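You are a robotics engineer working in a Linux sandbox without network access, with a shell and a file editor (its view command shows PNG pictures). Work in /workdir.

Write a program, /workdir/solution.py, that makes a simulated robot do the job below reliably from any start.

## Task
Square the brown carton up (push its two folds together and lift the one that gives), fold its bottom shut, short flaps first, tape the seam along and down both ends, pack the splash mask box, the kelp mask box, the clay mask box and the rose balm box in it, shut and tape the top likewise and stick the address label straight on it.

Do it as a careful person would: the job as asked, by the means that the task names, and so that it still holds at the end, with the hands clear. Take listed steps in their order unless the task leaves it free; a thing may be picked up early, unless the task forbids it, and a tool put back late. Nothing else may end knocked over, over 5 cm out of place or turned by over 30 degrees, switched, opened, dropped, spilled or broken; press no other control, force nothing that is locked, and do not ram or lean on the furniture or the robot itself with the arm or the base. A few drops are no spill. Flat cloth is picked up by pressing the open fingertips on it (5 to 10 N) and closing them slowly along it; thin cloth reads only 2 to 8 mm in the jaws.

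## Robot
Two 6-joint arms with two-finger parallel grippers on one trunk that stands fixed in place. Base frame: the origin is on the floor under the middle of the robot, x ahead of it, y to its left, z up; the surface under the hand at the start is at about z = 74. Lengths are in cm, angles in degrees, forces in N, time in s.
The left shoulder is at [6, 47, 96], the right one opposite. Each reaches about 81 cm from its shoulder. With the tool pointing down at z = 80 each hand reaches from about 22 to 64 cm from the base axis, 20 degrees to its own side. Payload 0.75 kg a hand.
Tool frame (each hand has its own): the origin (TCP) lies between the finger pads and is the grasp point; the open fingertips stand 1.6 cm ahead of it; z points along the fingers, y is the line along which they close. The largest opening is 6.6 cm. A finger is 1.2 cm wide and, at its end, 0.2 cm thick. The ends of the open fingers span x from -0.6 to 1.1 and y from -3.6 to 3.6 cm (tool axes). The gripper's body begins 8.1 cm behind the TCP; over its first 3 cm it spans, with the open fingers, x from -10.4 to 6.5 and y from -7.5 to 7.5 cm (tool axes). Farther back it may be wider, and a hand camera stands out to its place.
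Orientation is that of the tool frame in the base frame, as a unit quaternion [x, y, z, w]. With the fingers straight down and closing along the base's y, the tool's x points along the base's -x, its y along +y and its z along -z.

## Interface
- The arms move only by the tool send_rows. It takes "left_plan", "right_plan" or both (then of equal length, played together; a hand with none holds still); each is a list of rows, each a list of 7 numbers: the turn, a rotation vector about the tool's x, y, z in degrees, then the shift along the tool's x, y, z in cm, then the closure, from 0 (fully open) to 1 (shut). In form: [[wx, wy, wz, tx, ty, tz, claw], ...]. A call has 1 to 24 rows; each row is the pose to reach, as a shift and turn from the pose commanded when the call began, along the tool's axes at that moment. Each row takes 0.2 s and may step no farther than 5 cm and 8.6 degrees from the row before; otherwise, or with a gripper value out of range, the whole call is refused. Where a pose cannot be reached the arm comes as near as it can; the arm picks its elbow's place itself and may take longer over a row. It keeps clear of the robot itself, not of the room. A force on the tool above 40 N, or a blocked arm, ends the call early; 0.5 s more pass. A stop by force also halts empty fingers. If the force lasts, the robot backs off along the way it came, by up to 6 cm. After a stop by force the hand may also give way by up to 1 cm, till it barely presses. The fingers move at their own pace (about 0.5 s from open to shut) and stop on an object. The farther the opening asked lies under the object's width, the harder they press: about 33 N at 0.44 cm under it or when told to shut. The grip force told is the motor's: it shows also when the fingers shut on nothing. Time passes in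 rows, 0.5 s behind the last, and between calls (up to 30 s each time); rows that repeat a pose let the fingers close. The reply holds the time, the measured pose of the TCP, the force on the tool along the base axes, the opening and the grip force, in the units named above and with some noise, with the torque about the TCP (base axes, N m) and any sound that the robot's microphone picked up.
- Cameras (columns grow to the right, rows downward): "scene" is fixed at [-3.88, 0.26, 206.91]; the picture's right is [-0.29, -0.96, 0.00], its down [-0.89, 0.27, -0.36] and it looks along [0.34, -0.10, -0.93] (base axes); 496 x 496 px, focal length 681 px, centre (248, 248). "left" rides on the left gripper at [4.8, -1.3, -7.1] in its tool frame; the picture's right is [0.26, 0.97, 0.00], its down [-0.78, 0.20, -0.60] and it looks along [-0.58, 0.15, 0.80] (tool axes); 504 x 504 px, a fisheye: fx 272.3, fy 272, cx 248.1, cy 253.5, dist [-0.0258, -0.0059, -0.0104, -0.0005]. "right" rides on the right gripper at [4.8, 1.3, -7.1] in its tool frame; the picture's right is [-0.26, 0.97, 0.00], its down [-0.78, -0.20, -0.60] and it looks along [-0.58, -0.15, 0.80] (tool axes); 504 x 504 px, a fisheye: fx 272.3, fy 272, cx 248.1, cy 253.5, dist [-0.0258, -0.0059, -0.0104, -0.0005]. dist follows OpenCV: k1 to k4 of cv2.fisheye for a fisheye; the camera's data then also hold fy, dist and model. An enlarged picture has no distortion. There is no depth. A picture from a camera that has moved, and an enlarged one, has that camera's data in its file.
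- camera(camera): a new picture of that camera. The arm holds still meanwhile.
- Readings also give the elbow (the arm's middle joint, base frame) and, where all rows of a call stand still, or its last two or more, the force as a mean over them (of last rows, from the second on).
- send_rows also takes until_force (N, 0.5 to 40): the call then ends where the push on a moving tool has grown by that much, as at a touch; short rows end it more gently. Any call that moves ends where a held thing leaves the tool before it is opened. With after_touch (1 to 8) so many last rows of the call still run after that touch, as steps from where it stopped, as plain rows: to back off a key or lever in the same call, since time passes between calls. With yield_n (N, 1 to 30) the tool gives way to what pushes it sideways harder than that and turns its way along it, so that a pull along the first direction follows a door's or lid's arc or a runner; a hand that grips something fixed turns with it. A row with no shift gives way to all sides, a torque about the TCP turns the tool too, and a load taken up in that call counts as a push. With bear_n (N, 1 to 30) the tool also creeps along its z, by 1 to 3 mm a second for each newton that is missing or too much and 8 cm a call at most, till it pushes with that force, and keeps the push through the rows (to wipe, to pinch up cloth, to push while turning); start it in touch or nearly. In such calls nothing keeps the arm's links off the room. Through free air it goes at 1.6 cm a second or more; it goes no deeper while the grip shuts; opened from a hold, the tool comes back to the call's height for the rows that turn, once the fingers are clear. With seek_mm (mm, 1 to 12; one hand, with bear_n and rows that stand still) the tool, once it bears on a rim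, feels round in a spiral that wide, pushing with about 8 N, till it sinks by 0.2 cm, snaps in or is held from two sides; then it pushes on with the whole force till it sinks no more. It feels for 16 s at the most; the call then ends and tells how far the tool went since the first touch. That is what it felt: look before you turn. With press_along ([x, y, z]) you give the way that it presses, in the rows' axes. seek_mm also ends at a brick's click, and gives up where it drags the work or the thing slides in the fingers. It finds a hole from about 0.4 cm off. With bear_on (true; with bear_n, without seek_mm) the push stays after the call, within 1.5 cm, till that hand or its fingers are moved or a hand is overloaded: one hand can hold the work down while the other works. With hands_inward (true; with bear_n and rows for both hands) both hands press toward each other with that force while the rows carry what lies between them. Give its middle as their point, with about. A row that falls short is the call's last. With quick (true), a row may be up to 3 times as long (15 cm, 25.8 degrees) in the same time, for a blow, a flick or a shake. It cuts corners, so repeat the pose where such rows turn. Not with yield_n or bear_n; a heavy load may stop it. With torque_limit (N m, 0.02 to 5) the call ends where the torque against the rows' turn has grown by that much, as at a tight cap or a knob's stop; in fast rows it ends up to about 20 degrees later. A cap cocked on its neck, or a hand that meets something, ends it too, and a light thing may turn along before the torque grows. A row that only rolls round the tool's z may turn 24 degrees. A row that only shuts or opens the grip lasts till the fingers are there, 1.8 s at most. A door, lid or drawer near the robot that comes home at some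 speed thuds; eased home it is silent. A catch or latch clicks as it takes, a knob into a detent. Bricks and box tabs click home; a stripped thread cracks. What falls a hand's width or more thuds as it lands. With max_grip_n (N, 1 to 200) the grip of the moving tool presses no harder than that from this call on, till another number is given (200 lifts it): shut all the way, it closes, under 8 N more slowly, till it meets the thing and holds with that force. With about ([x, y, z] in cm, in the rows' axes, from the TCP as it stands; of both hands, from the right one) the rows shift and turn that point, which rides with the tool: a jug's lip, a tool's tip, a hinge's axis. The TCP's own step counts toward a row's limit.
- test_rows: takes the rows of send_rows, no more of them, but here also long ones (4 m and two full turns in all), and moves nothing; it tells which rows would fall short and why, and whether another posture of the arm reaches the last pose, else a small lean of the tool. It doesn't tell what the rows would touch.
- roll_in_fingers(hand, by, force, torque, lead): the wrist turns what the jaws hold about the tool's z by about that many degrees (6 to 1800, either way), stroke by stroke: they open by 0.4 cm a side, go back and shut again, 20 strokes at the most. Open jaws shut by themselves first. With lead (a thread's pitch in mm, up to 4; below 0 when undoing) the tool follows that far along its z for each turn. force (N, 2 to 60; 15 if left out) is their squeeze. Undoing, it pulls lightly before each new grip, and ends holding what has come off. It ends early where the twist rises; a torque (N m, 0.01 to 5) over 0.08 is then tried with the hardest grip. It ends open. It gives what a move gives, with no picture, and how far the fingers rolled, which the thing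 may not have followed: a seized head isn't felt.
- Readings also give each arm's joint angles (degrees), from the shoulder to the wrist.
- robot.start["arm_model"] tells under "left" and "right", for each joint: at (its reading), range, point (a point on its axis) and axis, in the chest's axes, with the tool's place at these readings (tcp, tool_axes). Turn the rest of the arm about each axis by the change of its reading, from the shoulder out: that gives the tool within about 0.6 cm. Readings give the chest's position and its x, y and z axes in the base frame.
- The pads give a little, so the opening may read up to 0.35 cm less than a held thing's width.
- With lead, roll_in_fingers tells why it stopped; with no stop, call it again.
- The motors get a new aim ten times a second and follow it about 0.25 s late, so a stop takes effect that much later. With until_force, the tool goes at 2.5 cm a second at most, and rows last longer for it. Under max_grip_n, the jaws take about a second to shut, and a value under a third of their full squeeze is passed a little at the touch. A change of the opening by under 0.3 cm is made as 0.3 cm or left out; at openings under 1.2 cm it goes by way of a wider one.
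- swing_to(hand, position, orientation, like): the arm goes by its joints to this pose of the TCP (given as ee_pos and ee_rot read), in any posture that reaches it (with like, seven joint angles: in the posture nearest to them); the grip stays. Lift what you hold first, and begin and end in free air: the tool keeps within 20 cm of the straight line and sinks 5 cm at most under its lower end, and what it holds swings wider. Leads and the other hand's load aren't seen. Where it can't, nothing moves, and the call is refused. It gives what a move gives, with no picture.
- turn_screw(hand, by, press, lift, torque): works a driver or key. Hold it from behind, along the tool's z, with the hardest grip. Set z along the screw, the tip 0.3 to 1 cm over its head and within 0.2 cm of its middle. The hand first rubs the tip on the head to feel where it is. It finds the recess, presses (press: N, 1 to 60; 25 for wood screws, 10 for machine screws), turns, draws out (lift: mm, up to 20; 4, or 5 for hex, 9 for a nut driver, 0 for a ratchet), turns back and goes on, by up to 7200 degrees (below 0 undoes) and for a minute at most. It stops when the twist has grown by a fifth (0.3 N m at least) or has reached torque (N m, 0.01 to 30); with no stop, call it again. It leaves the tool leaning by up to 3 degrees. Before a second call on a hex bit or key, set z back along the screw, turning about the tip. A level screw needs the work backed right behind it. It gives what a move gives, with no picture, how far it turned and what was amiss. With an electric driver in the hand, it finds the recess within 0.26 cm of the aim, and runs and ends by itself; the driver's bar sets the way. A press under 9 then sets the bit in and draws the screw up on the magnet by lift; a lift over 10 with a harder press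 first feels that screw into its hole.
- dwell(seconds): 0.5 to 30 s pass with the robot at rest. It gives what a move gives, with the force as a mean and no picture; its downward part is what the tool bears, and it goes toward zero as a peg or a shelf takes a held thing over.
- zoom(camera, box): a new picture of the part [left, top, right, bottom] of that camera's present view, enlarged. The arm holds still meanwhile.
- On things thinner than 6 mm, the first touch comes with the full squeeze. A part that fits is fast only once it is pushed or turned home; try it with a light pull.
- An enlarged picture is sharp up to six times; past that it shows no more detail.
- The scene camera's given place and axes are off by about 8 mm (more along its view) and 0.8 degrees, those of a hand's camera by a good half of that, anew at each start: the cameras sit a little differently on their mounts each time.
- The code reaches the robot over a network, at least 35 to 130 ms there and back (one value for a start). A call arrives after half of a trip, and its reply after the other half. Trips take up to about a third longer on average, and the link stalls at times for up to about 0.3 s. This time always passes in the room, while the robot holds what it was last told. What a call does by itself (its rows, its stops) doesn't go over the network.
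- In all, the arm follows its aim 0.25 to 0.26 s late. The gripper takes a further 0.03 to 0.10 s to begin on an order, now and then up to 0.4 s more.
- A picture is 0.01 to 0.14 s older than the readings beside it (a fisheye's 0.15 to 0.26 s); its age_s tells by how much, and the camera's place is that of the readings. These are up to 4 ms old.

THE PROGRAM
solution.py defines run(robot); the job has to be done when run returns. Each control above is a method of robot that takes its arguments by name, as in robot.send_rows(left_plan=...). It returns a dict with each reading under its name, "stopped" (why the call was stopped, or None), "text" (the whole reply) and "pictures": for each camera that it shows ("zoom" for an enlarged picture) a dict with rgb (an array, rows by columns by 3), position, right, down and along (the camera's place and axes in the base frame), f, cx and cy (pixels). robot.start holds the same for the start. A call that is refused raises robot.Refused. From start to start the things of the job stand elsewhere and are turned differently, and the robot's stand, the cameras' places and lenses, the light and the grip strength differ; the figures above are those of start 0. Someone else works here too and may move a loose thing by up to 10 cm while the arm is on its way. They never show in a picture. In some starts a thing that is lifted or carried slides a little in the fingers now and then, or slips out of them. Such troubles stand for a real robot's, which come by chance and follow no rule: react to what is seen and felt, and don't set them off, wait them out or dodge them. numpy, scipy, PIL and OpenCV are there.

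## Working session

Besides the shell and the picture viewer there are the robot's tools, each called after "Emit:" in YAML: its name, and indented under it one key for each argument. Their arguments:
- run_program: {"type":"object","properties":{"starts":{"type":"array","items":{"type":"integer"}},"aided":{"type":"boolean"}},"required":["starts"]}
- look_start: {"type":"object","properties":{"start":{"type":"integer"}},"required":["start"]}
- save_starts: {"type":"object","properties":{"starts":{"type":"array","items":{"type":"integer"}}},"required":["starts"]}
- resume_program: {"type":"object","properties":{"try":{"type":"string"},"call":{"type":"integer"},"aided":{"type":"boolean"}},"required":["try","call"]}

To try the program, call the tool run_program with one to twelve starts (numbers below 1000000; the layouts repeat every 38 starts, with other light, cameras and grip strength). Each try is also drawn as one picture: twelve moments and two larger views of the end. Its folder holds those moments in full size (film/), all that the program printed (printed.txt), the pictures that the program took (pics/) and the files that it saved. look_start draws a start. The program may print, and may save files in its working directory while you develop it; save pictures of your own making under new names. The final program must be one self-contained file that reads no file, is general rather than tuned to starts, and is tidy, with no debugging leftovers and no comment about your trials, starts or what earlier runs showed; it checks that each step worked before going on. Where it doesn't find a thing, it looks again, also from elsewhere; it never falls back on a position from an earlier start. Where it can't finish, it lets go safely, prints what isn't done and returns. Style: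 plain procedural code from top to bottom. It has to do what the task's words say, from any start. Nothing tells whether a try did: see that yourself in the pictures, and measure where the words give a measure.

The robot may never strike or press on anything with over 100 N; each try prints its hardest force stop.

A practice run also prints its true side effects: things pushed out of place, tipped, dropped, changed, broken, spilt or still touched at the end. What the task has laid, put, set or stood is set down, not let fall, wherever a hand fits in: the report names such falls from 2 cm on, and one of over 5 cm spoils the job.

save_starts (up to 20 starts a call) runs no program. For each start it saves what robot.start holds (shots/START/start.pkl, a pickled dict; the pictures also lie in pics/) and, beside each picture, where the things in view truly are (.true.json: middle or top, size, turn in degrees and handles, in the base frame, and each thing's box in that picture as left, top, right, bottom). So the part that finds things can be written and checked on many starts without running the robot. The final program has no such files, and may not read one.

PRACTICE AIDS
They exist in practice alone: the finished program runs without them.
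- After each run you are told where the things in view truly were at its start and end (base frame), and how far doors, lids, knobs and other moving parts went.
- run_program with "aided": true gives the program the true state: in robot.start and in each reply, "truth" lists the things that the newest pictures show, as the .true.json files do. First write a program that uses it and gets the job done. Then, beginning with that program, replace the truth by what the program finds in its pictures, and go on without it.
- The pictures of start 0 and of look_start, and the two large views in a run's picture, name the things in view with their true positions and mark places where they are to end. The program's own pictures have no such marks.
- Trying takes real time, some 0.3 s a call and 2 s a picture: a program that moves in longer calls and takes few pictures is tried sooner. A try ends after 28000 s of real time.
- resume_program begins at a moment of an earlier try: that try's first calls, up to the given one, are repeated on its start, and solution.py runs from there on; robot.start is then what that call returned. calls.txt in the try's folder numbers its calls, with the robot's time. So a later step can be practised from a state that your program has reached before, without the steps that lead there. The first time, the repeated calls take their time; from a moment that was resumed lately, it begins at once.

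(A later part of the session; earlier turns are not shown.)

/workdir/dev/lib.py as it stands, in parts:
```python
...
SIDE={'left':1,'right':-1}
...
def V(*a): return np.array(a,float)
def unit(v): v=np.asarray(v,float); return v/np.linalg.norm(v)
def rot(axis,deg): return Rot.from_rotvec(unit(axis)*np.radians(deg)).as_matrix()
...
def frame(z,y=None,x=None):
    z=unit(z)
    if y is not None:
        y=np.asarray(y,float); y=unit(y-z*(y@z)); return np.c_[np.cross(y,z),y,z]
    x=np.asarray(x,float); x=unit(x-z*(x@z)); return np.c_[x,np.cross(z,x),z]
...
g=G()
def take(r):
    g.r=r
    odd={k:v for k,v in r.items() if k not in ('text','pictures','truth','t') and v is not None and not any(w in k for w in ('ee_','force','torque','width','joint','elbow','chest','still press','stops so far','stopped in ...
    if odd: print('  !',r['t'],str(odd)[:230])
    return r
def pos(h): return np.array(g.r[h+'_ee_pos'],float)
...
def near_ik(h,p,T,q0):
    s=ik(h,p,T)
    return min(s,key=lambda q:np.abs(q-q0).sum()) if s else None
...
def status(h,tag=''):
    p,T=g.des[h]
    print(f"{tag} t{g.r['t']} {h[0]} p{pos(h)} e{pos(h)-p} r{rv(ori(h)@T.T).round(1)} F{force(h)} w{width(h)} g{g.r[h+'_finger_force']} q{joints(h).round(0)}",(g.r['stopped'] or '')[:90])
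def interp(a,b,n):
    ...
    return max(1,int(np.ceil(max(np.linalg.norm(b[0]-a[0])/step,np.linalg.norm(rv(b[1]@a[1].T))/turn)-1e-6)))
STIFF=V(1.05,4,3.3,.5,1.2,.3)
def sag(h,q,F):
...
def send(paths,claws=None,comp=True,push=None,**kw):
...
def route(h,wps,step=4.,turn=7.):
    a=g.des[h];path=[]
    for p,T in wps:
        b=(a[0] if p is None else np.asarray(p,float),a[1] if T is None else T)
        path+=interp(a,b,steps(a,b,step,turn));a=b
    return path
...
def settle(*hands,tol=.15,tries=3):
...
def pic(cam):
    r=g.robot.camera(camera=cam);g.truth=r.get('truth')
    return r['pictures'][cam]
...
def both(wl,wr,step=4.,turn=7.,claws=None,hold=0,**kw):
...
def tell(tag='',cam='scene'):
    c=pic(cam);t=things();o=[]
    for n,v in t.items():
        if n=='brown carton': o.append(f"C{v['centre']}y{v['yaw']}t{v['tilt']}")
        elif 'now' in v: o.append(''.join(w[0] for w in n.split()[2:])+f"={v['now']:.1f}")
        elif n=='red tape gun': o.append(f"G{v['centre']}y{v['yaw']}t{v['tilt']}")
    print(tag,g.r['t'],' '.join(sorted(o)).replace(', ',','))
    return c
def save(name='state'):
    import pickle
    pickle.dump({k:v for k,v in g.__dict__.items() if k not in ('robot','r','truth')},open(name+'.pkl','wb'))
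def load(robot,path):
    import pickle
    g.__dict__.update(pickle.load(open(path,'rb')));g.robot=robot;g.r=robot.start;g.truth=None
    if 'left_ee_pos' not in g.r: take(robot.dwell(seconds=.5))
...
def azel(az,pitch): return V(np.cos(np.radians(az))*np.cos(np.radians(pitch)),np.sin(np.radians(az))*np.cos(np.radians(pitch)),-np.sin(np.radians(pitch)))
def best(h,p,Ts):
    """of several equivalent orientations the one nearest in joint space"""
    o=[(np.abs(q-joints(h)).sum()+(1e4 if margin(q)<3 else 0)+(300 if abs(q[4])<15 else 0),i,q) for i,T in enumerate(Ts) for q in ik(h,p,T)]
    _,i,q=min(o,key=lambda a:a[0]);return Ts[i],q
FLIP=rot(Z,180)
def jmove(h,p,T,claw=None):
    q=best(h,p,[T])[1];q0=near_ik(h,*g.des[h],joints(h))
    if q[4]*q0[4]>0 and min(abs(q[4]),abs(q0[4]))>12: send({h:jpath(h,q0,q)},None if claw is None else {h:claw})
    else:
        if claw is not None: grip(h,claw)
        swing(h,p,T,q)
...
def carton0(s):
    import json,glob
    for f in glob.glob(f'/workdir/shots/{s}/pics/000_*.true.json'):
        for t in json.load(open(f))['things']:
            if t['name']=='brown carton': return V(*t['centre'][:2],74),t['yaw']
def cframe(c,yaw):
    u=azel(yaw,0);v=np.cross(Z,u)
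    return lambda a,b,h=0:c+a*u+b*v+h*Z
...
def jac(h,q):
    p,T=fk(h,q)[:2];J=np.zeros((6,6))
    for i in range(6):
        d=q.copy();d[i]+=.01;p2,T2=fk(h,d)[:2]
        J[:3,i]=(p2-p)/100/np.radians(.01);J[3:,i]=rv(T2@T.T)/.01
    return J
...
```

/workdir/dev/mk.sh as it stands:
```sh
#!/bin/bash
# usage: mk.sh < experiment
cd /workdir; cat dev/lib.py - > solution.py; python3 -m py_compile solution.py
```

```bash
cd /workdir; cat > dev/fitk.py <<'E'
import pickle,glob,sys
sys.path.insert(0,'/workdir/dev')
from lib import *
D=[]
for f in sorted(glob.glob('/workdir/runs/*/contact.pkl')):
    with open(f,'rb') as o:
        while True:
            try: D.append(pickle.load(o))
            except EOFError: break
print(len(D))
A=[];B=[]
for h,cmd,lead,p,T,q,F,M in D:
    qc=near_ik(h,*cmd,q);qm=near_ik(h,p,T,q)
    if qc is None or qm is None: continue
    tau=jac(h,qm).T@np.r_[F,M]
    A.append(qc-qm);B.append(-tau)
A=np.array(A);B=np.array(B)
for j in range(6):
    k=(A[:,j]@B[:,j])/(A[:,j]@A[:,j]);print(j,round(k,3),'res',np.std(B[:,j]-k*A[:,j]).round(3),'range',A[:,j].min().round(1),A[:,j].max().round(1),np.polyfit(A[:,j],B[:,j],1))
for a,b in list(zip(A,B))[-14:]: print(a,b)
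E
python3 dev/fitk.py; cat runs/033_start24/printed.txt | cut -c1-250
```

```text
22
0 -0.024 res 0.291 range -0.3 1.0 [ 0.03 -0.05]
1 2.427 res 1.274 range -0.6 2.2 [ 2.57 -0.25]
2 1.426 res 0.624 range -0.7 0.8 [1.45 0.17]
3 0.417 res 0.207 range -1.2 0.8 [ 0.42 -0.04]
4 1.033 res 0.359 range -1.2 0.1 [1.17 0.07]
5 0.038 res 0.046 range -0.5 0.8 [ 0.04 -0.  ]
[ 0.39  0.29 -0.57  0.08 -0.07 -0.1 ] [-0.4  -0.4  -0.82  0.14 -0.37 -0.02]
[ 0.35  0.41 -0.44 -0.18  0.02  0.5 ] [-0.27 -0.32 -0.43  0.09 -0.12 -0.03]
[ 0.38  0.27 -0.46  0.11 -0.12 -0.18] [-0.16  0.02 -0.37  0.08 -0.23 -0.01]
[ 0.36 -0.57  0.02 -0.1  -0.15  0.81] [ 0.43 -0.43  0.21  0.02  0.41 -0.01]
[-0.25  0.3  -0.13  0.77 -0.34 -0.21] [ 0.01 -0.55 -0.99  0.23 -0.31 -0.  ]
[-0.25 -0.52  0.32  0.39 -0.16  0.04] [ 0.08 -0.15  0.72 -0.17  0.44 -0.01]
[-0.12  0.45  0.45  0.18 -0.37  0.07] [-0.36  0.23 -0.02 -0.04 -0.18  0.01]
[-0.27 -0.59  0.34  0.35 -0.19  0.13] [ 0.04 -0.38  0.34 -0.04  0.32  0.04]
[-0.24  0.55  0.57  0.4  -0.37 -0.26] [-0.1  -0.13 -0.23  0.06 -0.14  0.03]
[-0.18 -0.5  -0.32 -0.04 -0.44  0.21] [ 0.16 -0.57 -0.16  0.1   0.18  0.01]
[-0.29  0.61  0.28 -0.3  -0.06  0.45] [-0.33  0.49  0.49 -0.14 -0.02  0.02]
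[ 0.44 -0.63 -0.45 -0.12 -0.5   0.48] [-0.55 -0.84 -0.4   0.02 -0.01  0.02]
[-0.28  0.68  0.41 -0.13 -0.1   0.01] [ 0.24  0.47  0.46 -0.09  0.14 -0.02]
[ 0.45 -0.44 -0.68 -0.19 -0.1   0.6 ] [-0.12 -0.27 -0.18  0.03 -0.04  0.01]
touch t48.0 l p[46.65 10.27 75.79] e[0.2  0.08 0.53] r[-0.6 -0.3 -0.5] F[-6.7  6.6 17.1] w0.0 g23.3 q[ 31.  47.  88.  58.  39. -14.] 
74.52918279422926
touch t48.0 r p[ 43.5  -31.68  75.02] e[ 0.05 -0.09 -0.31] r[-0.9 -0.3  0.7] F[-0.6 -0.8  4.9] w0.0 g21.4 q[  7.  35. 113.  54.  42. -39.] 
73.69353988391192
 49.2 C[46.2,-3.3,74.2]y-90.0t0 G[48.6,-44.4,76.9]y10.0t0 bbf=0.0 btf=0.0 bw=178.0 fbf=0.0 ftf=0.0 lbf=0.0 ltf=0.0 lw=2.0
 t54.2 l p[46.15  7.72 76.61] e[-0.3  -0.97  0.62] r[-0.7 -0.5 -0.7] F[-2.1  1.8  1.8] w0.0 g23.8 q[ 34.  47.  85.  56.  39. -10.] 
 t54.2 r p[ 43.26 -29.46  75.71] e[-0.19  0.63  0.04] r[0.6 0.1 0. ] F[-1.4 -2.2  1.2] w0.0 g21.5 q[ 10.  34. 114.  57.  42. -38.] 
 t56.1 l p[43.75  4.82 76.92] e[-2.7  -3.87  0.93] r[-1.8  0.3 -3. ] F[-1.5  1.8  1.8] w0.0 g23.6 q[37. 47. 85. 58. 39. -9.] 
 t56.1 r p[ 42.4  -26.84  76.1 ] e[-1.05  3.25  0.43] r[1.8 0.8 2.6] F[-1.8 -2.1  0.3] w0.0 g21.2 q[ 13.  34. 113.  58.  43. -37.] 
 56.1 C[46.2,0.1,74.2]y-94.0t0 bbf=0.0 bw=178.0 fbf=0.1 ftf=0.0 lbf=0.0 ltf=0.0 lw=2.0 rbf=-0.0 rw=2.0
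 t57.9 l p[40.48  1.27 77.68] e[-5.97 -7.42  1.69] r[-3.9  1.4 -5.9] F[-2.   1.4  0.1] w0.0 g23.2 q[42. 47. 84. 60. 39. -9.] 
 t57.9 r p[ 40.92 -23.51  76.57] e[-2.53  6.58  0.9 ] r[3.8 1.4 5.3] F[-0.9  0.2 -0.3] w0.0 g21.5 q[ 17.  34. 113.  61.  44. -37.] 
 57.9 C[46.4,0.5,74.2]y-95.0t0 bbf=0.0 btf=0.0 bw=178.0 fbf=0.1 lbf=0.0 ltf=0.0 lw=2.0 rbf=-0.0 rw=2.0
 t59.3 l p[40.5   1.23 77.72] e[-5.95 -7.46  1.73] r[-3.9  1.4 -5.9] F[-1.1  1.   0.6] w0.0 g23.6 q[42. 47. 84. 60. 39. -9.] 
 t59.3 r p[ 40.88 -23.41  77.44] e[-2.57  6.65  1.25] r[4.1 1.1 6.3] F[ 1.4 -0.2 -1.7] w0.0 g21.8 q[ 17.  33. 113.  60.  45. -37.] 
 59.3 C[46.4,0.5,74.2]y-95.0t0 bbf=0.0 btf=0.0 bw=178.0 fbf=0.1 lbf=0.0 ltf=0.0 lw=2.0 rbf=-0.0 rw=2.0
 t60.6 l p[40.61  1.41 77.65] e[-5.84 -7.28  1.66] r[-3.4  0.9 -6.6] F[-1.8  2.3 -0.1] w0.0 g23.3 q[42. 47. 84. 59. 40. -9.] 
 t60.6 r p[ 40.81 -23.57  78.1 ] e[-2.64  6.41  1.14] r[3.5 1.4 6.2] F[ 2.2  1.3 -1.5] w0.0 g21.7 q[ 17.  32. 113.  58.  45. -35.] 
 60.6 C[46.4,0.5,74.2]y-95.0t0 bbf=0.0 bw=178.0 fbf=0.1 ftf=0.0 lbf=0.0 ltf=0.0 lw=2.0 rbf=-0.0 rw=2.0
 t62.2 l p[43.16  3.59 77.46] e[-3.29 -5.1   1.47] r[-2.7 -0.  -4.2] F[-0.8  0.   0.6] w0.0 g23.4 q[39. 47. 84. 58. 39. -9.] 
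 t62.2 r p[ 41.62 -25.52  78.92] e[-1.83  4.25  0.67] r[2.3 1.1 4.3] F[ 1.5  0.7 -1.7] w0.0 g21.4 q[ 15.  30. 113.  55.  46. -32.] 
 62.2 C[46.4,0.5,74.2]y-95.0t0 bbf=0.0 bw=178.0 fbf=0.1 ftf=0.0 lbf=0.0 ltf=0.0 lw=2.0 rbf=-0.0 rw=2.0
 t64.2 l p[44.66  5.4  77.04] e[-1.79 -3.29  1.05] r[-1.6 -0.3 -2.7] F[-0.5  0.4  0. ] w0.0 g23.5 q[36. 47. 84. 56. 39. -9.] 
 t64.2 r p[ 42.26 -26.55  80.77] e[-1.19  2.65  0.53] r[1.6 0.9 2.7] F[ 0.5 -0.2 -1.6] w0.0 g22.0 q[ 13.  27. 113.  52.  47. -28.] 
 64.2 C[46.4,0.5,74.2]y-95.0t0 bbf=0.0 bw=178.0 fbf=0.1 ftf=0.0 lbf=0.0 ltf=0.0 lw=2.0 rbf=-0.0 rw=2.0
 t66.4 l p[45.11  6.   76.86] e[-1.34 -2.69  0.87] r[-1.5 -0.6 -2.1] F[ 0.4 -1.1  0.6] w0.0 g23.7 q[ 36.  47.  84.  57.  39. -10.] 
 t66.4 r p[ 42.69 -26.37  83.02] e[-0.76  1.73  0.42] r[1.4 0.7 1.8] F[-0.1  1.4 -2.2] w0.0 g21.6 q[ 14.  24. 112.  50.  48. -24.] 
 66.4 C[46.4,0.5,74.2]y-95.0t0 bbf=0.0 bw=178.0 fbf=0.1 ftf=0.0 lbf=0.0 ltf=0.0 lw=2.0 rbf=-0.0 rw=2.0
 t69.0 l p[45.65  6.63 76.79] e[-0.8  -2.06  0.8 ] r[-1.2 -0.6 -1.4] F[ 0.9 -0.3  0.6] w0.0 g23.5 q[35. 47. 84. 56. 39. -9.] 
 t69.0 r p[ 42.87 -24.63  86.03] e[-0.58  1.1   0.35] r[0.9 0.2 1.2] F[-0.1  0.2 -0.6] w0.0 g21.9 q[ 16.  20. 110.  46.  50. -16.] 
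 69.0 C[46.5,0.5,74.2]y-95.0t0 bbf=0.0 bw=178.0 fbf=0.1 ftf=0.0 lbf=0.0 ltf=0.0 lw=2.0 rbf=-0.0 rw=2.0
```

```bash
cd /workdir; dev/mk.sh <<'E'
def run(robot):
    load(robot,'/workdir/runs/032_start24/state.pkl')
    c,yaw=carton0(24);P=cframe(c,yaw)
    both([(pos('left')+12*Z,None)],[(pos('right')+12*Z,None)],claws={'left':1,'right':1})
    TL=frame(azel(-90,68),y=X);TR=frame(azel(90,64),y=X)
    TL=best('left',P(-13,0,3),[TL,TL@FLIP])[0];TR=best('right',P(28,-3,3),[TR,TR@FLIP])[0]
    print(TL,TR)
    oL=TL@V(.25,0,1.6);oR=TR@V(.25,0,1.6)
    pl=P(-13,0);pr=P(27.9,-2)
    jmove('left',pl-oL+V(0,0,10),TL);jmove('right',pr-oR+V(0,0,10),TR)
    both([(pl-oL+V(0,0,1.5),None)],[(pr-oR+V(0,0,1.5),None)]);settle('left','right')
    for dz in (.9,.6,.3,0,-.3,-.6):
        both([(pl-oL+dz*Z,None)],[(pr-oR+dz*Z,None)],step=.3);status('left',dz);status('right',dz)
    z0={h:pos(h)[2] for h in SIDE};print(z0['left']+oL[2],z0['right']+oR[2])
    g.z0=z0;g.k=dict(TL=TL,TR=TR,oL=oL,oR=oR)
    both([(V(*(pl-oL)[:2],z0['left']+.7),None)],[(V(*(pr-oR)[:2],z0['right']+1),None)],step=.3)
    L=V(*(P(-11.5,0)-oL)[:2],z0['left']+.12);R=V(*(P(26.4,-2)-oR)[:2],z0['right']+.4)
    both([(L+1.2*Y,None)],[(R-1.2*Y,None)],step=.3);settle('left','right',tol=.08);status('left');status('right')
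    save();tell()
    both([(L-1.0*Y,None)],[(R+1.0*Y,None)],step=.3);status('left');status('right');pic('left');pic('right');tell()
    L=V(*pos('left')[:2],L[2]);R=V(*pos('right')[:2],R[2])
    for f in (8,14,20):
        both([(L,None)],[(R,None)],hold=2,push={'left':-f*Y,'right':f*Y});status('left');status('right');tell()
    for a,f in ((4,20),(7,20),(12,16),(20,10),(30,7),(45,5)):
        r=np.radians(a)
        both([(L,None)],[(R+V(0,14.9*(1-np.cos(r)),14.9*(np.sin(r)-.035)),None)],step=.5,hold=1,push={'left':-f*Y,'right':f*Y});status('left');status('right');tell()
    pic('left');pic('right');save('s45')
E
```

```text
(no output)
```

Emit:
resume_program:
  try: "032_start24"
  call: 22
  aided: true

```text
start 24: the program ran to its end; ended at 73 s after 43 calls; force stops 0; side effects: none; picture: runs/034_start24/film.png
truly, at the start (base frame, cm): brown carton middle [46.2, -3.3, 74.2], turned -90.0 degrees; splash mask box middle [47.6, 17.2, 76.3], turned 78.0 degrees; brown carton inside top [41.2, -3.3, 81.8], turned -90.0 degrees; kelp mask box middle [65.0, 14.0, 75.8], turned 129.0 degrees; clay mask box middle [46.6, 33.3, 76.3], turned -170.0 degrees; rose balm box middle [32.3, 23.3, 75.6], turned 86.0 degrees; address label middle [57.7, 27.8, 81.5], turned -90.0 degrees; brown carton front bottom flap middle [36.8, -3.3, 74.2], turned to 0.0 degrees (shut 90.0, open 0.0); brown carton back bottom flap middle [36.8, -18.2, 75.1], turned to 0.0 degrees (shut 90.0, open 0.0); brown carton left bottom flap middle [37.2, 0.3, 74.8], turned to 0.0 degrees (shut 90.0, open 0.0); brown carton back wall middle [46.2, -18.2, 75.1], turned to 178.0 degrees (shut 90.0, open 0.0); brown carton left wall middle [46.2, 0.3, 74.8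], turned to 2.0 degrees (shut 90.0, open 0.0); label feeder middle [60.3, 27.7, 77.7], turned -90.0 degrees; small pink bowl middle [38.2, 51.7, 75.8], turned -90.0 degrees; brown carton front top flap middle [55.6, -3.3, 74.2], turned to 0.0 degrees (shut 90.0, open 0.0); brown carton left top flap middle [55.2, 0.3, 74.8], turned to 0.0 degrees (shut 90.0, open 0.0)
truly, at the end (base frame, cm): brown carton middle [45.2, -7.4, 74.2], turned -84.0 degrees; splash mask box middle [40.8, 29.9, 76.3], turned 90.0 degrees; brown carton inside top [40.2, -7.9, 81.8], turned -84.0 degrees; kelp mask box middle [65.0, 14.0, 75.8], turned 129.0 degrees; clay mask box middle [47.7, 33.6, 76.3], turned -163.0 degrees; rose balm box middle [32.3, 23.3, 75.6], turned 86.0 degrees; address label middle [57.7, 27.8, 81.5], turned -90.0 degrees; brown carton left wall middle [44.8, -3.9, 74.8], turned to 2.0 degrees (shut 90.0, open 0.0); brown carton back wall middle [46.7, -22.3, 75.1], turned to 178.0 degrees (shut 90.0, open 0.0); brown carton left top flap middle [53.7, -2.9, 74.8], turned to 0.0 degrees (shut 90.0, open 0.0); brown carton back bottom flap middle [37.4, -23.2, 75.1], turned to 0.0 degrees (shut 90.0, open 0.0); brown carton left bottom flap middle [35.8, -4.8, 74.8], turned to 0.0 degrees (shut 90.0, open 0.0); brown carton front top flap middle [54.5, -6.4, 74.2], turned to 0.1 degrees (shut 90.0, open 0.0); brown carton back top flap middle [56.1, -21.3, 75.1], turned to 0.0 degrees (shut 90.0, open 0.0); brown carton front bottom flap middle [35.8, -8.3, 74.2], turned to 0.0 degrees (shut 90.0, open 0.0); red tape gun middle [48.6, -44.4, 76.9], turned 10.0 degrees
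truly, parts that move: brown carton front bottom flap turns from 90 (shut) to 0 (open) degrees: 0 at the start, 0 to 0 on the way, 0 at the end; brown carton back bottom flap turns from 90 (shut) to 0 (open) degrees: 0 at the start, 0 to 0 on the way, 0 at the end; brown carton left bottom flap turns from 90 (shut) to 0 (open) degrees: 0 at the start, 0 to 0 on the way, 0 at the end; brown carton back wall turns from 90 (shut) to 0 (open) degrees: 178 at the start, 174.8 to 178 on the way, 178 at the end; brown carton left wall turns from 90 (shut) to 0 (open) degrees: 2 at the start, 2 to 5.2 on the way, 2 at the end; brown carton front top flap turns from 90 (shut) to 0 (open) degrees: 0 at the start, 0 to 0.1 on the way, 0.1 at the end; brown carton left top flap turns from 90 (shut) to 0 (open) degrees: 0 at the start, 0 to 0 on the way, 0 at the end; brown carton right wall turns from 90 (shut) to 0 (open) degrees: 2 at the start, 2 to 5.2 on the way, 2 at the end
0. 0.] r[ 0.4  1.  -1.2] F[-0.8 -0.5  0. ] w0.0 g21.5 q[  11.   33.  110.   42.   40. -110.] stopped in row 3 (left hand): the arm was blocked (hand on something outside); the command
 62.0 C[46.4,-3.3,74.2]y-93.0t0 G[48.6,-44.4,76.9]y10.0t0 bw=176.3 fbf=0.0 lbf=0.0 ltf=0.0 lw=3.7 rbf=-0.0 rtf=-0.0 rw=3.7
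  ! 63.8 {'stopped': 'stopped in row 3 (left hand): the arm was blocked (hand on something outside); the commanded pose is now the measured one'}
 t63.8 l p[47.19  8.71 76.15] e[0. 0. 0.] r[-0.9  0.5  2.1] F[ 1.5 -0.6  0.1] w0.0 g24.1 q[ 37.  48.  76.  26.  44. -68.] stopped in row 3 (left hand): the arm was blocked (hand on something outside); the command
 t63.8 r p[ 44.99 -30.12  77.31] e[0. 0. 0.] r[ 0.7  0.6 -1.5] F[-0.5 -0.7 -0.9] w0.0 g21.6 q[  11.   32.  109.   42.   41. -109.] stopped in row 3 (left hand): the arm was blocked (hand on something outside); the command
 63.8 C[46.8,-3.3,74.4]y-92.0t1 G[48.6,-44.4,76.9]y10.0t0 bbf=0.0 bw=174.8 lbf=0.0 ltf=0.0 lw=5.2 rbf=-0.0 rtf=-0.0 rw=5.2
 t65.4 l p[42.23  3.17 76.97] e[-4.56 -5.34  0.77] r[-3.3  1.2 -3.5] F[ 0.2 -0.1 -1.9] w0.0 g23.8 q[ 44.  48.  76.  29.  44. -69.] 
 t65.4 r p[ 42.86 -25.11  78.99] e[-2.04  4.89  0.46] r[2.3 1.2 3.5] F[ 2.   0.7 -2. ] w0.0 g21.2 q[  18.   30.  109.   43.   43. -108.] 
 65.4 C[45.2,-7.4,74.2]y-84.0t0 bbf=0.0 bw=178.0 fbf=0.0 lbf=0.0 ltf=0.0 lw=2.0 rbf=0.0 rtf=-0.0 rw=2.0
 t67.3 l p[43.66  4.59 76.87] e[-3.13 -3.92  0.67] r[-2.4  0.6 -2.6] F[-1.   0.4 -1.5] w0.0 g23.1 q[ 42.  48.  76.  28.  44. -69.] 
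 t67.3 r p[ 43.65 -25.89  80.92] e[-1.25  3.54  0.4 ] r[1.6 0.6 2.7] F[-0.2  0.2 -2.3] w0.0 g21.7 q[  17.   27.  108.   40.   45. -104.] 
 67.3 C[45.2,-7.4,74.2]y-84.0t0 bbf=0.0 btf=0.0 bw=178.0 lbf=0.0 ltf=0.0 lw=2.0 rbf=0.0 rtf=-0.0 rw=2.0
 t69.5 l p[44.44  5.58 76.82] e[-2.35 -2.93  0.62] r[-1.9  0.5 -1.9] F[ 0.2 -0.7 -0.9] w0.0 g23.4 q[ 41.  48.  76.  27.  45. -69.] 
 t69.5 r p[ 44.07 -25.92  83.08] e[-0.83  2.41  0.2 ] r[1.3 0.4 1.8] F[ 0.2  0.4 -1.6] w0.0 g21.2 q[  17.   25.  107.   37.   47. -100.] 
 69.5 C[45.2,-7.4,74.2]y-84.0t0 bbf=0.0 btf=0.0 bw=178.0 lbf=0.0 ltf=0.0 lw=2.0 rbf=0.0 rtf=-0.0 rw=2.0
 t72.1 l p[45.08  6.15 76.78] e[-1.71 -2.36  0.58] r[-1.4  0.2 -1.4] F[ 2.2 -1.6  0. ] w0.0 g22.7 q[ 40.  48.  76.  26.  45. -68.] 
 t72.1 r p[ 44.18 -24.25  86.07] e[-0.72  1.72  0.11] r[0.7 0.4 0.9] F[ 0.2 -0.7 -0.9] w0.0 g21.7 q[ 20.  22. 104.  34.  50. -92.] 
 72.1 C[45.2,-7.4,74.2]y-84.0t0 bbf=0.0 btf=0.0 bw=178.0 ftf=0.1 lbf=0.0 ltf=0.0 lw=2.0 rbf=0.0 rw=2.0
```

```bash
cd /workdir; cat runs/034_start24/printed.txt | cut -c1-170 | head -52 | tail -46
```

```text
0.9 t42.9 r p[ 43.98 -31.64  76.33] e[-0.22  0.04 -0.12] r[-0.1  0.5 -0.2] F[ 0.  -1.1  1.1] w0.0 g21.1 q[  10.   32.  112.   42.   40. -113.] 
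0.6 t43.8 l p[46.51  9.99 76.35] e[ 0.31 -0.08  0.17] r[-0.3  0.1  0.5] F[-1.4  1.7  0.8] w0.0 g23.2 q[ 36.  46.  80.  26.  43. -71.] 
0.6 t43.8 r p[ 43.94 -31.66  76.05] e[-0.26  0.02 -0.1 ] r[-0.1  0.5 -0.2] F[0.  0.  1.1] w0.0 g21.5 q[  10.   32.  112.   42.   40. -114.] 
0.3 t44.6 l p[46.55  9.97 76.12] e[ 0.35 -0.1   0.24] r[-0.3 -0.1  0.4] F[-1.5  1.9  3.1] w0.0 g23.9 q[ 36.  46.  80.  26.  43. -71.] 
0.3 t44.6 r p[ 43.86 -31.65  75.75] e[-0.34  0.03 -0.1 ] r[-0.1  0.8 -0.2] F[-3.1 -0.7  2. ] w0.0 g21.8 q[  10.   32.  112.   42.   40. -114.] 
0 t45.5 l p[46.56  9.97 76.11] e[ 0.36 -0.1   0.53] r[-0.5 -0.1  0.4] F[-4.7  3.7  5.4] w0.0 g23.2 q[ 36.  46.  80.  27.  43. -72.] 
0 t45.5 r p[ 44.06 -31.52  75.61] e[-0.14  0.16  0.06] r[ 0.2 -0.1  0.1] F[-1.1 -1.2  1.2] w0.0 g21.6 q[  10.   33.  112.   43.   39. -115.] 
-0.3 t46.4 l p[46.59  9.96 76.1 ] e[ 0.39 -0.11  0.82] r[-0.6 -0.   0.4] F[-6.7  6.1 11. ] w0.0 g24.2 q[ 36.  46.  80.  27.  43. -72.] 
-0.3 t46.4 r p[ 44.09 -31.5   75.58] e[-0.11  0.18  0.33] r[0.4 0.1 0.1] F[-6.7 -3.5 12.1] w0.0 g21.3 q[  10.   33.  112.   44.   39. -116.] 
-0.6 t47.2 l p[46.61  9.96 76.08] e[ 0.41 -0.11  1.1 ] r[-0.7 -0.   0.4] F[-9.4  9.1 14.4] w0.0 g23.5 q[ 36.  47.  80.  27.  43. -72.] 
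-0.6 t47.2 r p[ 44.13 -31.54  75.55] e[-0.07  0.14  0.6 ] r[0.6 0.2 0.1] F[-11.   -6.3  18.6] w0.0 g21.9 q[  10.   33.  111.   44.   40. -116.] 
74.50285418433916 74.00233673922406
 t53.1 l p[46.18  9.55 76.21] e[-0.02 -0.22  0.01] r[-0.3 -0.1  0.3] F[ 3.  -1.6 -1.4] w0.0 g23.3 q[ 37.  46.  80.  26.  43. -71.] 
 t53.1 r p[ 44.46 -31.35  76.03] e[0.26 0.03 0.08] r[ 0.1 -0.3  0.1] F[-1.7 -0.6  1.4] w0.0 g22.1 q[  10.   32.  111.   43.   40. -114.] 
 53.1 C[46.2,-3.3,74.2]y-90.0t0 G[48.6,-44.4,76.9]y10.0t0 bbf=0.0 bw=178.0 lbf=0.0 ltf=0.0 lw=2.0 rbf=-0.0 rtf=-0.0 rw=2.0
 t55.4 l p[46.79  8.51 76.14] e[ 0.59  0.94 -0.06] r[0.6 0.3 0.9] F[-4.5  8.2  2.9] w0.0 g23.9 q[ 37.  48.  75.  24.  45. -67.] 
 t55.4 r p[ 44.9  -30.33  75.99] e[ 0.7  -1.15  0.04] r[-0.4 -0.2 -1.5] F[-2.6 -5.8  1.6] w0.0 g21.1 q[  12.   33.  110.   42.   38. -111.] 
 55.4 C[46.5,-3.4,74.2]y-92.0t0 G[48.6,-44.4,76.9]y10.0t0 bbf=0.0 bw=178.0 lbf=0.0 ltf=0.0 lw=2.0 rbf=-0.0 rtf=-0.0 rw=2.0
 t57.1 l p[46.81  8.51 76.17] e[ 0.02  0.   -0.03] r[-0.3  0.6  0.6] F[ 1.8 10.   0.1] w0.0 g23.8 q[ 37.  48.  75.  26.  45. -69.] 
 t57.1 r p[ 45.16 -30.34  76.07] e[ 0.26 -0.01  0.12] r[-0.1 -0.1 -0. ] F[ -3.1 -11.    0.2] w0.0 g21.1 q[  12.   34.  109.   42.   40. -112.] 
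 57.1 C[46.5,-3.4,74.2]y-92.0t0 G[48.6,-44.4,76.9]y10.0t0 bw=178.0 fbf=0.0 lbf=0.0 ltf=0.0 lw=2.0 rbf=-0.0 rtf=-0.0 rw=2.0
 t58.5 l p[46.84  8.49 76.18] e[ 0.05 -0.02 -0.02] r[-0.7  0.8  0.9] F[ 2.2 18.6  2.4] w0.0 g22.9 q[ 37.  48.  76.  26.  45. -69.] 
 t58.5 r p[ 45.21 -30.34  76.06] e[ 0.31 -0.01  0.11] r[ 0.1 -0.1 -0.4] F[ -1.8 -19.8   0.4] w0.0 g21.5 q[  11.   34.  109.   42.   40. -112.] 
 58.5 C[46.5,-3.4,74.2]y-92.0t0 G[48.6,-44.4,76.9]y10.0t0 bw=178.0 fbf=0.0 lbf=0.0 ltf=0.0 lw=2.0 rbf=-0.0 rtf=-0.0 rw=2.0
  ! 60.2 {'stopped': 'stopped in row 3 (left hand): the arm was blocked (hand on something outside); the commanded pose is now the measured one'}
 t60.2 l p[46.96  8.51 76.16] e[0. 0. 0.] r[-0.9  0.9  1.5] F[ 0.   0.3 -0.7] w0.0 g23.5 q[ 37.  49.  76.  26.  45. -69.] stopped in row 3 (left hand): the arm was blocke
 t60.2 r p[ 45.15 -30.37  76.07] e[0. 0. 0.] r[ 0.2  0.3 -0.5] F[-0.2 -1.5 -1.5] w0.0 g21.8 q[  11.   34.  109.   42.   40. -111.] stopped in row 3 (left hand): the arm w
 60.2 C[46.5,-3.4,74.2]y-92.0t0 G[48.6,-44.4,76.9]y10.0t0 bw=177.2 fbf=0.0 lbf=0.0 ltf=0.0 lw=2.8 rbf=-0.0 rtf=-0.0 rw=2.8
  ! 62.0 {'stopped': 'stopped in row 3 (left hand): the arm was blocked (hand on something outside); the commanded pose is now the measured one'}
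 t62.0 l p[47.04  8.58 76.15] e[0. 0. 0.] r[-1.   0.7  1.7] F[ 0.4  0.  -0.7] w0.0 g23.5 q[ 37.  48.  76.  26.  45. -69.] stopped in row 3 (left hand): the arm was blocke
 t62.0 r p[ 44.72 -30.27  76.31] e[0. 0. 0.] r[ 0.4  1.  -1.2] F[-0.8 -0.5  0. ] w0.0 g21.5 q[  11.   33.  110.   42.   40. -110.] stopped in row 3 (left hand): the arm w
 62.0 C[46.4,-3.3,74.2]y-93.0t0 G[48.6,-44.4,76.9]y10.0t0 bw=176.3 fbf=0.0 lbf=0.0 ltf=0.0 lw=3.7 rbf=-0.0 rtf=-0.0 rw=3.7
  ! 63.8 {'stopped': 'stopped in row 3 (left hand): the arm was blocked (hand on something outside); the commanded pose is now the measured one'}
 t63.8 l p[47.19  8.71 76.15] e[0. 0. 0.] r[-0.9  0.5  2.1] F[ 1.5 -0.6  0.1] w0.0 g24.1 q[ 37.  48.  76.  26.  44. -68.] stopped in row 3 (left hand): the arm was blocke
 t63.8 r p[ 44.99 -30.12  77.31] e[0. 0. 0.] r[ 0.7  0.6 -1.5] F[-0.5 -0.7 -0.9] w0.0 g21.6 q[  11.   32.  109.   42.   41. -109.] stopped in row 3 (left hand): the arm w
 63.8 C[46.8,-3.3,74.4]y-92.0t1 G[48.6,-44.4,76.9]y10.0t0 bbf=0.0 bw=174.8 lbf=0.0 ltf=0.0 lw=5.2 rbf=-0.0 rtf=-0.0 rw=5.2
 t65.4 l p[42.23  3.17 76.97] e[-4.56 -5.34  0.77] r[-3.3  1.2 -3.5] F[ 0.2 -0.1 -1.9] w0.0 g23.8 q[ 44.  48.  76.  29.  44. -69.] 
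 t65.4 r p[ 42.86 -25.11  78.99] e[-2.04  4.89  0.46] r[2.3 1.2 3.5] F[ 2.   0.7 -2. ] w0.0 g21.2 q[  18.   30.  109.   43.   43. -108.] 
 65.4 C[45.2,-7.4,74.2]y-84.0t0 bbf=0.0 bw=178.0 fbf=0.0 lbf=0.0 ltf=0.0 lw=2.0 rbf=0.0 rtf=-0.0 rw=2.0
 t67.3 l p[43.66  4.59 76.87] e[-3.13 -3.92  0.67] r[-2.4  0.6 -2.6] F[-1.   0.4 -1.5] w0.0 g23.1 q[ 42.  48.  76.  28.  44. -69.] 
 t67.3 r p[ 43.65 -25.89  80.92] e[-1.25  3.54  0.4 ] r[1.6 0.6 2.7] F[-0.2  0.2 -2.3] w0.0 g21.7 q[  17.   27.  108.   40.   45. -104.] 
 67.3 C[45.2,-7.4,74.2]y-84.0t0 bbf=0.0 btf=0.0 bw=178.0 lbf=0.0 ltf=0.0 lw=2.0 rbf=0.0 rtf=-0.0 rw=2.0
 t69.5 l p[44.44  5.58 76.82] e[-2.35 -2.93  0.62] r[-1.9  0.5 -1.9] F[ 0.2 -0.7 -0.9] w0.0 g23.4 q[ 41.  48.  76.  27.  45. -69.] 
 t69.5 r p[ 44.07 -25.92  83.08] e[-0.83  2.41  0.2 ] r[1.3 0.4 1.8] F[ 0.2  0.4 -1.6] w0.0 g21.2 q[  17.   25.  107.   37.   47. -100.] 
 69.5 C[45.2,-7.4,74.2]y-84.0t0 bbf=0.0 btf=0.0 bw=178.0 lbf=0.0 ltf=0.0 lw=2.0 rbf=0.0 rtf=-0.0 rw=2.0
 t72.1 l p[45.08  6.15 76.78] e[-1.71 -2.36  0.58] r[-1.4  0.2 -1.4] F[ 2.2 -1.6  0. ] w0.0 g22.7 q[ 40.  48.  76.  26.  45. -68.] 
```

```bash
cd /workdir; grep -n "" runs/034_start24/calls.txt | sed -n 22,42p | cut -c1-100
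python3 - <<'E'
import re
s=open('/workdir/dev/lib.py').read()
s=s.replace("STIFF=V(1.05,4,3.3,.5,1.2,.3)","STIFF=V(1.05,4,3.3,.5,1.2,.3)*1.35")
s=s.replace("    pickle.dump({k:v for k,v in g.__dict__.items() if k not in ('robot','r','truth')},open(name+'.pkl','wb'))","    pickle.dump({k:v for k,v in g.__dict__.items() if k not in ('robot','r','truth')},open(name+'.pkl','wb'));print('SAVED',name,g.r['t'])")
s=s.replace("""    if odd: print('  !',r['t'],str(odd)[:230])""","""    if odd: print('  !',r['t'],str(odd)[:150])""")
s=s.replace("(g.r['stopped'] or '')[:90])","(g.r['stopped'] or '')[:20])")
open('/workdir/dev/lib.py','w').write(s)
E
```

```text
22:22 34.5 s camera
23:23 35.9 s send_rows
24:24 36.9 s send_rows
25:25 38.0 s send_rows
26:26 39.2 s send_rows
27:27 40.0 s send_rows
28:28 40.9 s send_rows
29:29 41.7 s send_rows
30:30 42.9 s send_rows
31:31 43.8 s send_rows
32:32 44.6 s send_rows
33:33 45.5 s send_rows
34:34 46.4 s send_rows
35:35 47.2 s send_rows
36:36 49.3 s send_rows
37:37 50.6 s send_rows
38:38 51.4 s send_rows
39:39 52.2 s send_rows
40:40 53.1 s send_rows
41:41 53.2 s camera
42:42 55.4 s send_rows
```

```bash
cd /workdir; head -5 runs/034_start24/printed.txt | cut -c1-150; dev/mk.sh <<'E'
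def run(robot):
    load(robot,'/workdir/runs/034_start24/state.pkl')
    c,yaw=carton0(24);P=cframe(c,yaw);z0=g.z0;oL=g.k['oL'];oR=g.k['oR']
    L=V(*(P(-11.5,0)-oL)[:2],z0['left']+.12);R=V(*(P(26.4,-2)-oR)[:2],z0['right']+.4)
    both([(L-1.0*Y,None)],[(R+1.0*Y,None)],step=.3)
    L=V(*pos('left')[:2],L[2]);R=V(*pos('right')[:2],R[2])
    both([(L,None)],[(R,None)],hold=4,push={'left':-18*Y,'right':18*Y});status('left');status('right');tell()
    for a,f in ((4,18),(7,18),(10,18),(14,14),(20,10),(30,8),(45,6),(58,6)):
        r=np.radians(a);C=V(0,14.9*(1-np.cos(r)),14.9*(np.sin(r)-.035));d=unit(V(0,36.9,0)-C)
        both([(L,None)],[(R+C,None)],step=.5,hold=1,push={'left':-f*d*V(1,1,0),'right':f*d});status('left');status('right');tell()
    save();pic('left');pic('right')
E
```

```text
[[ 0.    1.    0.  ]
 [ 0.93  0.   -0.37]
 [-0.37  0.   -0.93]] [[ 0.   -1.    0.  ]
 [-0.9  -0.    0.44]
 [-0.44 -0.   -0.9 ]]
```

Emit:
resume_program:
  try: "034_start24"
  call: 40
  aided: true

```text
start 24: the program ran to its end; ended at 72 s after 21 calls; force stops 0; side effects: order carton right is still touched; order carton back is still touched; order carton left is still touched; picture: runs/035_start24/film.png
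truly, at the start (base frame, cm): brown carton middle [46.2, -3.3, 74.2], turned -90.0 degrees; splash mask box middle [47.6, 17.2, 76.3], turned 78.0 degrees; brown carton inside top [41.2, -3.3, 81.8], turned -90.0 degrees; kelp mask box middle [65.0, 14.0, 75.8], turned 129.0 degrees; clay mask box middle [46.6, 33.3, 76.3], turned -170.0 degrees; rose balm box middle [32.3, 23.3, 75.6], turned 86.0 degrees; address label middle [57.7, 27.8, 81.5], turned -90.0 degrees; brown carton front bottom flap middle [36.8, -3.3, 74.2], turned to 0.0 degrees (shut 90.0, open 0.0); brown carton back bottom flap middle [36.8, -18.2, 75.1], turned to 0.0 degrees (shut 90.0, open 0.0); brown carton left bottom flap middle [37.2, 0.3, 74.8], turned to 0.0 degrees (shut 90.0, open 0.0); brown carton back wall middle [46.2, -18.2, 75.1], turned to 178.0 degrees (shut 90.0, open 0.0); brown carton left wall middle [46.2, 0.3, 74.8], turned to 2.0 degrees (shut 90.0, open 0.0); label feeder middle [60.3, 27.7, 77.7], turned -90.0 degrees; small pink bowl middle [38.2, 51.7, 75.8], turned -90.0 degrees; brown carton front top flap middle [55.6, -3.3, 74.2], turned to 0.0 degrees (shut 90.0, open 0.0); brown carton left top flap middle [55.2, 0.3, 74.8], turned to 0.0 degrees (shut 90.0, open 0.0)
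truly, at the end (base frame, cm): brown carton middle [46.2, -3.6, 74.3], turned -91.0 degrees; splash mask box middle [40.8, 29.9, 76.3], turned 90.0 degrees; kelp mask box middle [65.0, 14.0, 75.8], turned 129.0 degrees; clay mask box middle [47.7, 33.6, 76.3], turned -163.0 degrees; rose balm box middle [32.3, 23.3, 75.6], turned 86.0 degrees; address label middle [57.7, 27.8, 81.5], turned -90.0 degrees; brown carton left wall middle [46.3, 3.8, 81.1], turned to 60.1 degrees (shut 90.0, open 0.0); brown carton right wall middle [45.8, -18.6, 80.7], turned to 60.1 degrees (shut 90.0, open 0.0); brown carton left top flap middle [55.3, 3.5, 81.1], turned to 0.0 degrees (shut 90.0, open 0.0); brown carton left bottom flap middle [37.3, 4.0, 81.1], turned to 0.0 degrees (shut 90.0, open 0.0); brown carton back wall middle [46.0, -11.2, 87.6], turned to 119.9 degrees (shut 90.0, open 0.0); brown carton right bottom flap middle [36.8, -18.3, 80.7], turned to -0.0 degrees (shut 90.0, open 0.0); brown carton right top flap middle [54.8, -18.8, 80.7], turned to -0.0 degrees (shut 90.0, open 0.0); brown carton back bottom flap middle [36.6, -11.0, 87.6], turned to 0.0 degrees (shut 90.0, open 0.0); brown carton front top flap middle [55.5, -3.8, 74.3], turned to -0.0 degrees (shut 90.0, open 0.0); brown carton front bottom flap middle [36.8, -3.4, 74.3], turned to 0.0 degrees (shut 90.0, open 0.0)
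truly, parts that move: brown carton front bottom flap turns from 90 (shut) to 0 (open) degrees: 0 at the start, 0 to 0 on the way, 0 at the end; brown carton back bottom flap turns from 90 (shut) to 0 (open) degrees: 0 at the start, 0 to 0 on the way, 0 at the end; brown carton left bottom flap turns from 90 (shut) to 0 (open) degrees: 0 at the start, 0 to 0 on the way, 0 at the end; brown carton back wall turns from 90 (shut) to 0 (open) degrees: 178 at the start, 119.9 to 178 on the way, 119.9 at the end; brown carton left wall turns from 90 (shut) to 0 (open) degrees: 2 at the start, 2 to 60.1 on the way, 60.1 at the end; brown carton front top flap turns from 90 (shut) to 0 (open) degrees: 0 at the start, 0 to 0 on the way, -0 at the end; brown carton left top flap turns from 90 (shut) to 0 (open) degrees: 0 at the start, 0 to 0 on the way, 0 at the end; brown carton right wall turns from 90 (shut) to 0 (open) degrees: 2 at the start, 2 to 60.1 on the way, 60.1 at the end
[  0.5 -18.2  -0.2] w0.0 g21.7 q[  11.   31.  108.   41.   41. -109.] 
 59.9 C[46.2,-3.5,74.2]y-92.0t0 G[48.6,-44.4,76.9]y10.0t0 btf=0.0 bw=171.1 lbf=0.0 ltf=0.0 lw=8.9 rbf=-0.0 rtf=-0.0 rw=8.9
 t61.3 l p[46.69  8.45 76.18] e[-0.08 -0.08 -0.02] r[-0.8  1.   1.1] F[ 1.3 15.5 -1.4] w0.0 g23.8 q[ 37.  48.  76.  26.  45. -69.] 
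 t61.3 r p[ 45.43 -30.07  78.38] e[0.5  0.02 0.36] r[ 0.7  0.1 -1.3] F[ -0.1 -18.   -0.5] w0.0 g21.7 q[  12.   30.  108.   40.   42. -108.] 
 61.3 C[46.2,-3.5,74.2]y-92.0t0 G[48.6,-44.4,76.9]y10.0t0 btf=0.0 bw=168.3 lbf=0.0 ltf=0.0 lw=11.7 rbf=-0.0 rtf=-0.0 rw=11.7
 t62.9 l p[46.67  8.46 76.16] e[-0.1  -0.07 -0.04] r[-0.8  1.   1. ] F[-0.5 14.  -0.8] w0.0 g23.1 q[ 37.  48.  76.  26.  45. -69.] 
 t62.9 r p[ 45.31 -29.84  79.36] e[0.38 0.04 0.33] r[ 0.4 -0.1 -0.8] F[ -0.6 -14.4  -0.4] w0.0 g21.3 q[  12.   29.  108.   39.   44. -106.] 
 62.9 C[46.2,-3.5,74.2]y-91.0t0 G[48.6,-44.4,76.9]y10.0t0 bw=164.4 ftf=0.0 lbf=0.0 ltf=0.0 lw=15.6 rbf=-0.0 rtf=-0.0 rw=15.6
 t64.6 l p[46.66  8.47 76.13] e[-0.11 -0.06 -0.07] r[-0.7  1.   0.9] F[ 0.5  9.1 -0.1] w0.0 g23.4 q[ 37.  48.  76.  26.  45. -69.] 
 t64.6 r p[ 45.3  -29.36  80.91] e[0.37 0.06 0.39] r[ 0.4 -0.3 -0.5] F[ 1.4 -9.5  0.4] w0.0 g21.5 q[  13.   27.  108.   38.   45. -104.] 
 64.6 C[46.2,-3.5,74.2]y-91.0t0 btf=0.0 bw=158.2 ftf=0.0 lbf=0.0 ltf=0.0 lw=21.8 rbf=-0.0 rtf=-0.0 rw=21.8
 t66.8 l p[46.67  8.5  76.13] e[-0.1  -0.03 -0.07] r[-0.6  0.9  0.8] F[ 0.5  7.3 -0.5] w0.0 g24.1 q[ 37.  48.  76.  26.  45. -69.] 
 t66.8 r p[ 45.19 -28.26  83.15] e[0.26 0.06 0.27] r[ 0.1 -0.1 -0.5] F[ 0.3 -7.1  0.6] w0.0 g21.3 q[ 14.  24. 107.  35.  47. -99.] 
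 66.8 C[46.2,-3.5,74.2]y-91.0t0 bbf=0.0 bw=148.7 ftf=-0.0 lbf=0.0 ltf=0.0 lw=31.3 rbf=-0.0 rtf=-0.0 rw=31.3
 t69.4 l p[46.66  8.52 76.12] e[-0.11 -0.01 -0.08] r[-0.6  0.9  0.6] F[ 0.7  5.  -1.6] w0.0 g23.6 q[ 37.  48.  76.  26.  45. -69.] 
 t69.4 r p[ 45.07 -25.81  86.27] e[0.14 0.15 0.31] r[ 0.1 -0.  -0.2] F[ 0.5 -5.4  1.1] w0.0 g21.6 q[ 18.  22. 104.  33.  50. -92.] 
 69.4 C[46.2,-3.6,74.2]y-91.0t0 bbf=0.0 bw=133.4 ftf=-0.0 lbf=0.0 ltf=0.0 lw=46.6 rbf=-0.0 rtf=-0.0 rw=46.6
 t71.8 l p[46.66  8.51 76.16] e[-0.11 -0.02 -0.04] r[-0.6  0.8  0.4] F[ 1.5  3.8 -0.8] w0.0 g23.9 q[ 37.  48.  76.  26.  45. -69.] 
 t71.8 r p[ 44.97 -23.05  88.36] e[0.04 0.27 0.3 ] r[-0.  -0.3 -0.1] F[ 0.  -3.5  1.5] w0.0 g21.3 q[ 21.  21. 101.  31.  52. -86.] 
 71.8 C[46.2,-3.6,74.3]y-91.0t0 bbf=0.0 bw=120.0 ftf=-0.0 lbf=0.0 ltf=0.0 lw=60.0 rbf=-0.0 rtf=-0.0 rw=60.0
SAVED state 71.8
```

```bash
cd /workdir; dev/mk.sh <<'E'
def run(robot):
    load(robot,'/workdir/runs/035_start24/state.pkl')
    L,TL=g.des['left'];R,TR=g.des['right']
    arc=lambda a:V(0,14.9*(1-np.cos(np.radians(a))),14.9*np.sin(np.radians(a)))
    R0=R-arc(58)+V(0,.2,.3)
    tip=L+TL@V(-.6,0,1.6)
    T2=rot(X,-24)@TL;print(T2[:,2])
    L2=tip-T2@V(-.6,0,1.6)+V(0,0,.45)
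    both([(L2,T2)],[(R,None)],turn=4);status('left');tell()
    def go(a0,a1,d,f,fl):
        A=np.linspace(a0,a1,int(abs(a1-a0)/3)+2)[1:]
        both([(None,None)]*len(A),[(R0+arc(a),None) for a in A],step=1,hold=1,push={'left':-fl*Y,'right':f*unit(d)});status('right',a1);tell()
    go(60,75,V(0,1,-.6),5,4);go(75,86,V(0,1,-1),5,3);pic('left')
    save('s86')
    send({'left':route('left',[(L2+V(0,3,1),None),(L2+V(0,8,14),None)])},push={'left':0*Y})
    tell('left away')
    go(86,92,V(0,.4,-1),4,0)
    go(92,75,V(0,.4,-1),0,0);go(75,60,V(0,.4,-1),0,0)
    take(robot.dwell(seconds=5));tell('after 5')
    go(60,80,V(0,.4,-1),0,0)
    go(80,100,V(0,.4,-1),4,0);go(100,115,V(0,.2,-1),4,0)
    go(115,95,V(0,.4,-1),0,0);go(95,75,V(0,.4,-1),0,0)
    take(robot.dwell(seconds=5));tell('after 5');save()
E
```

```text
(no output)
```

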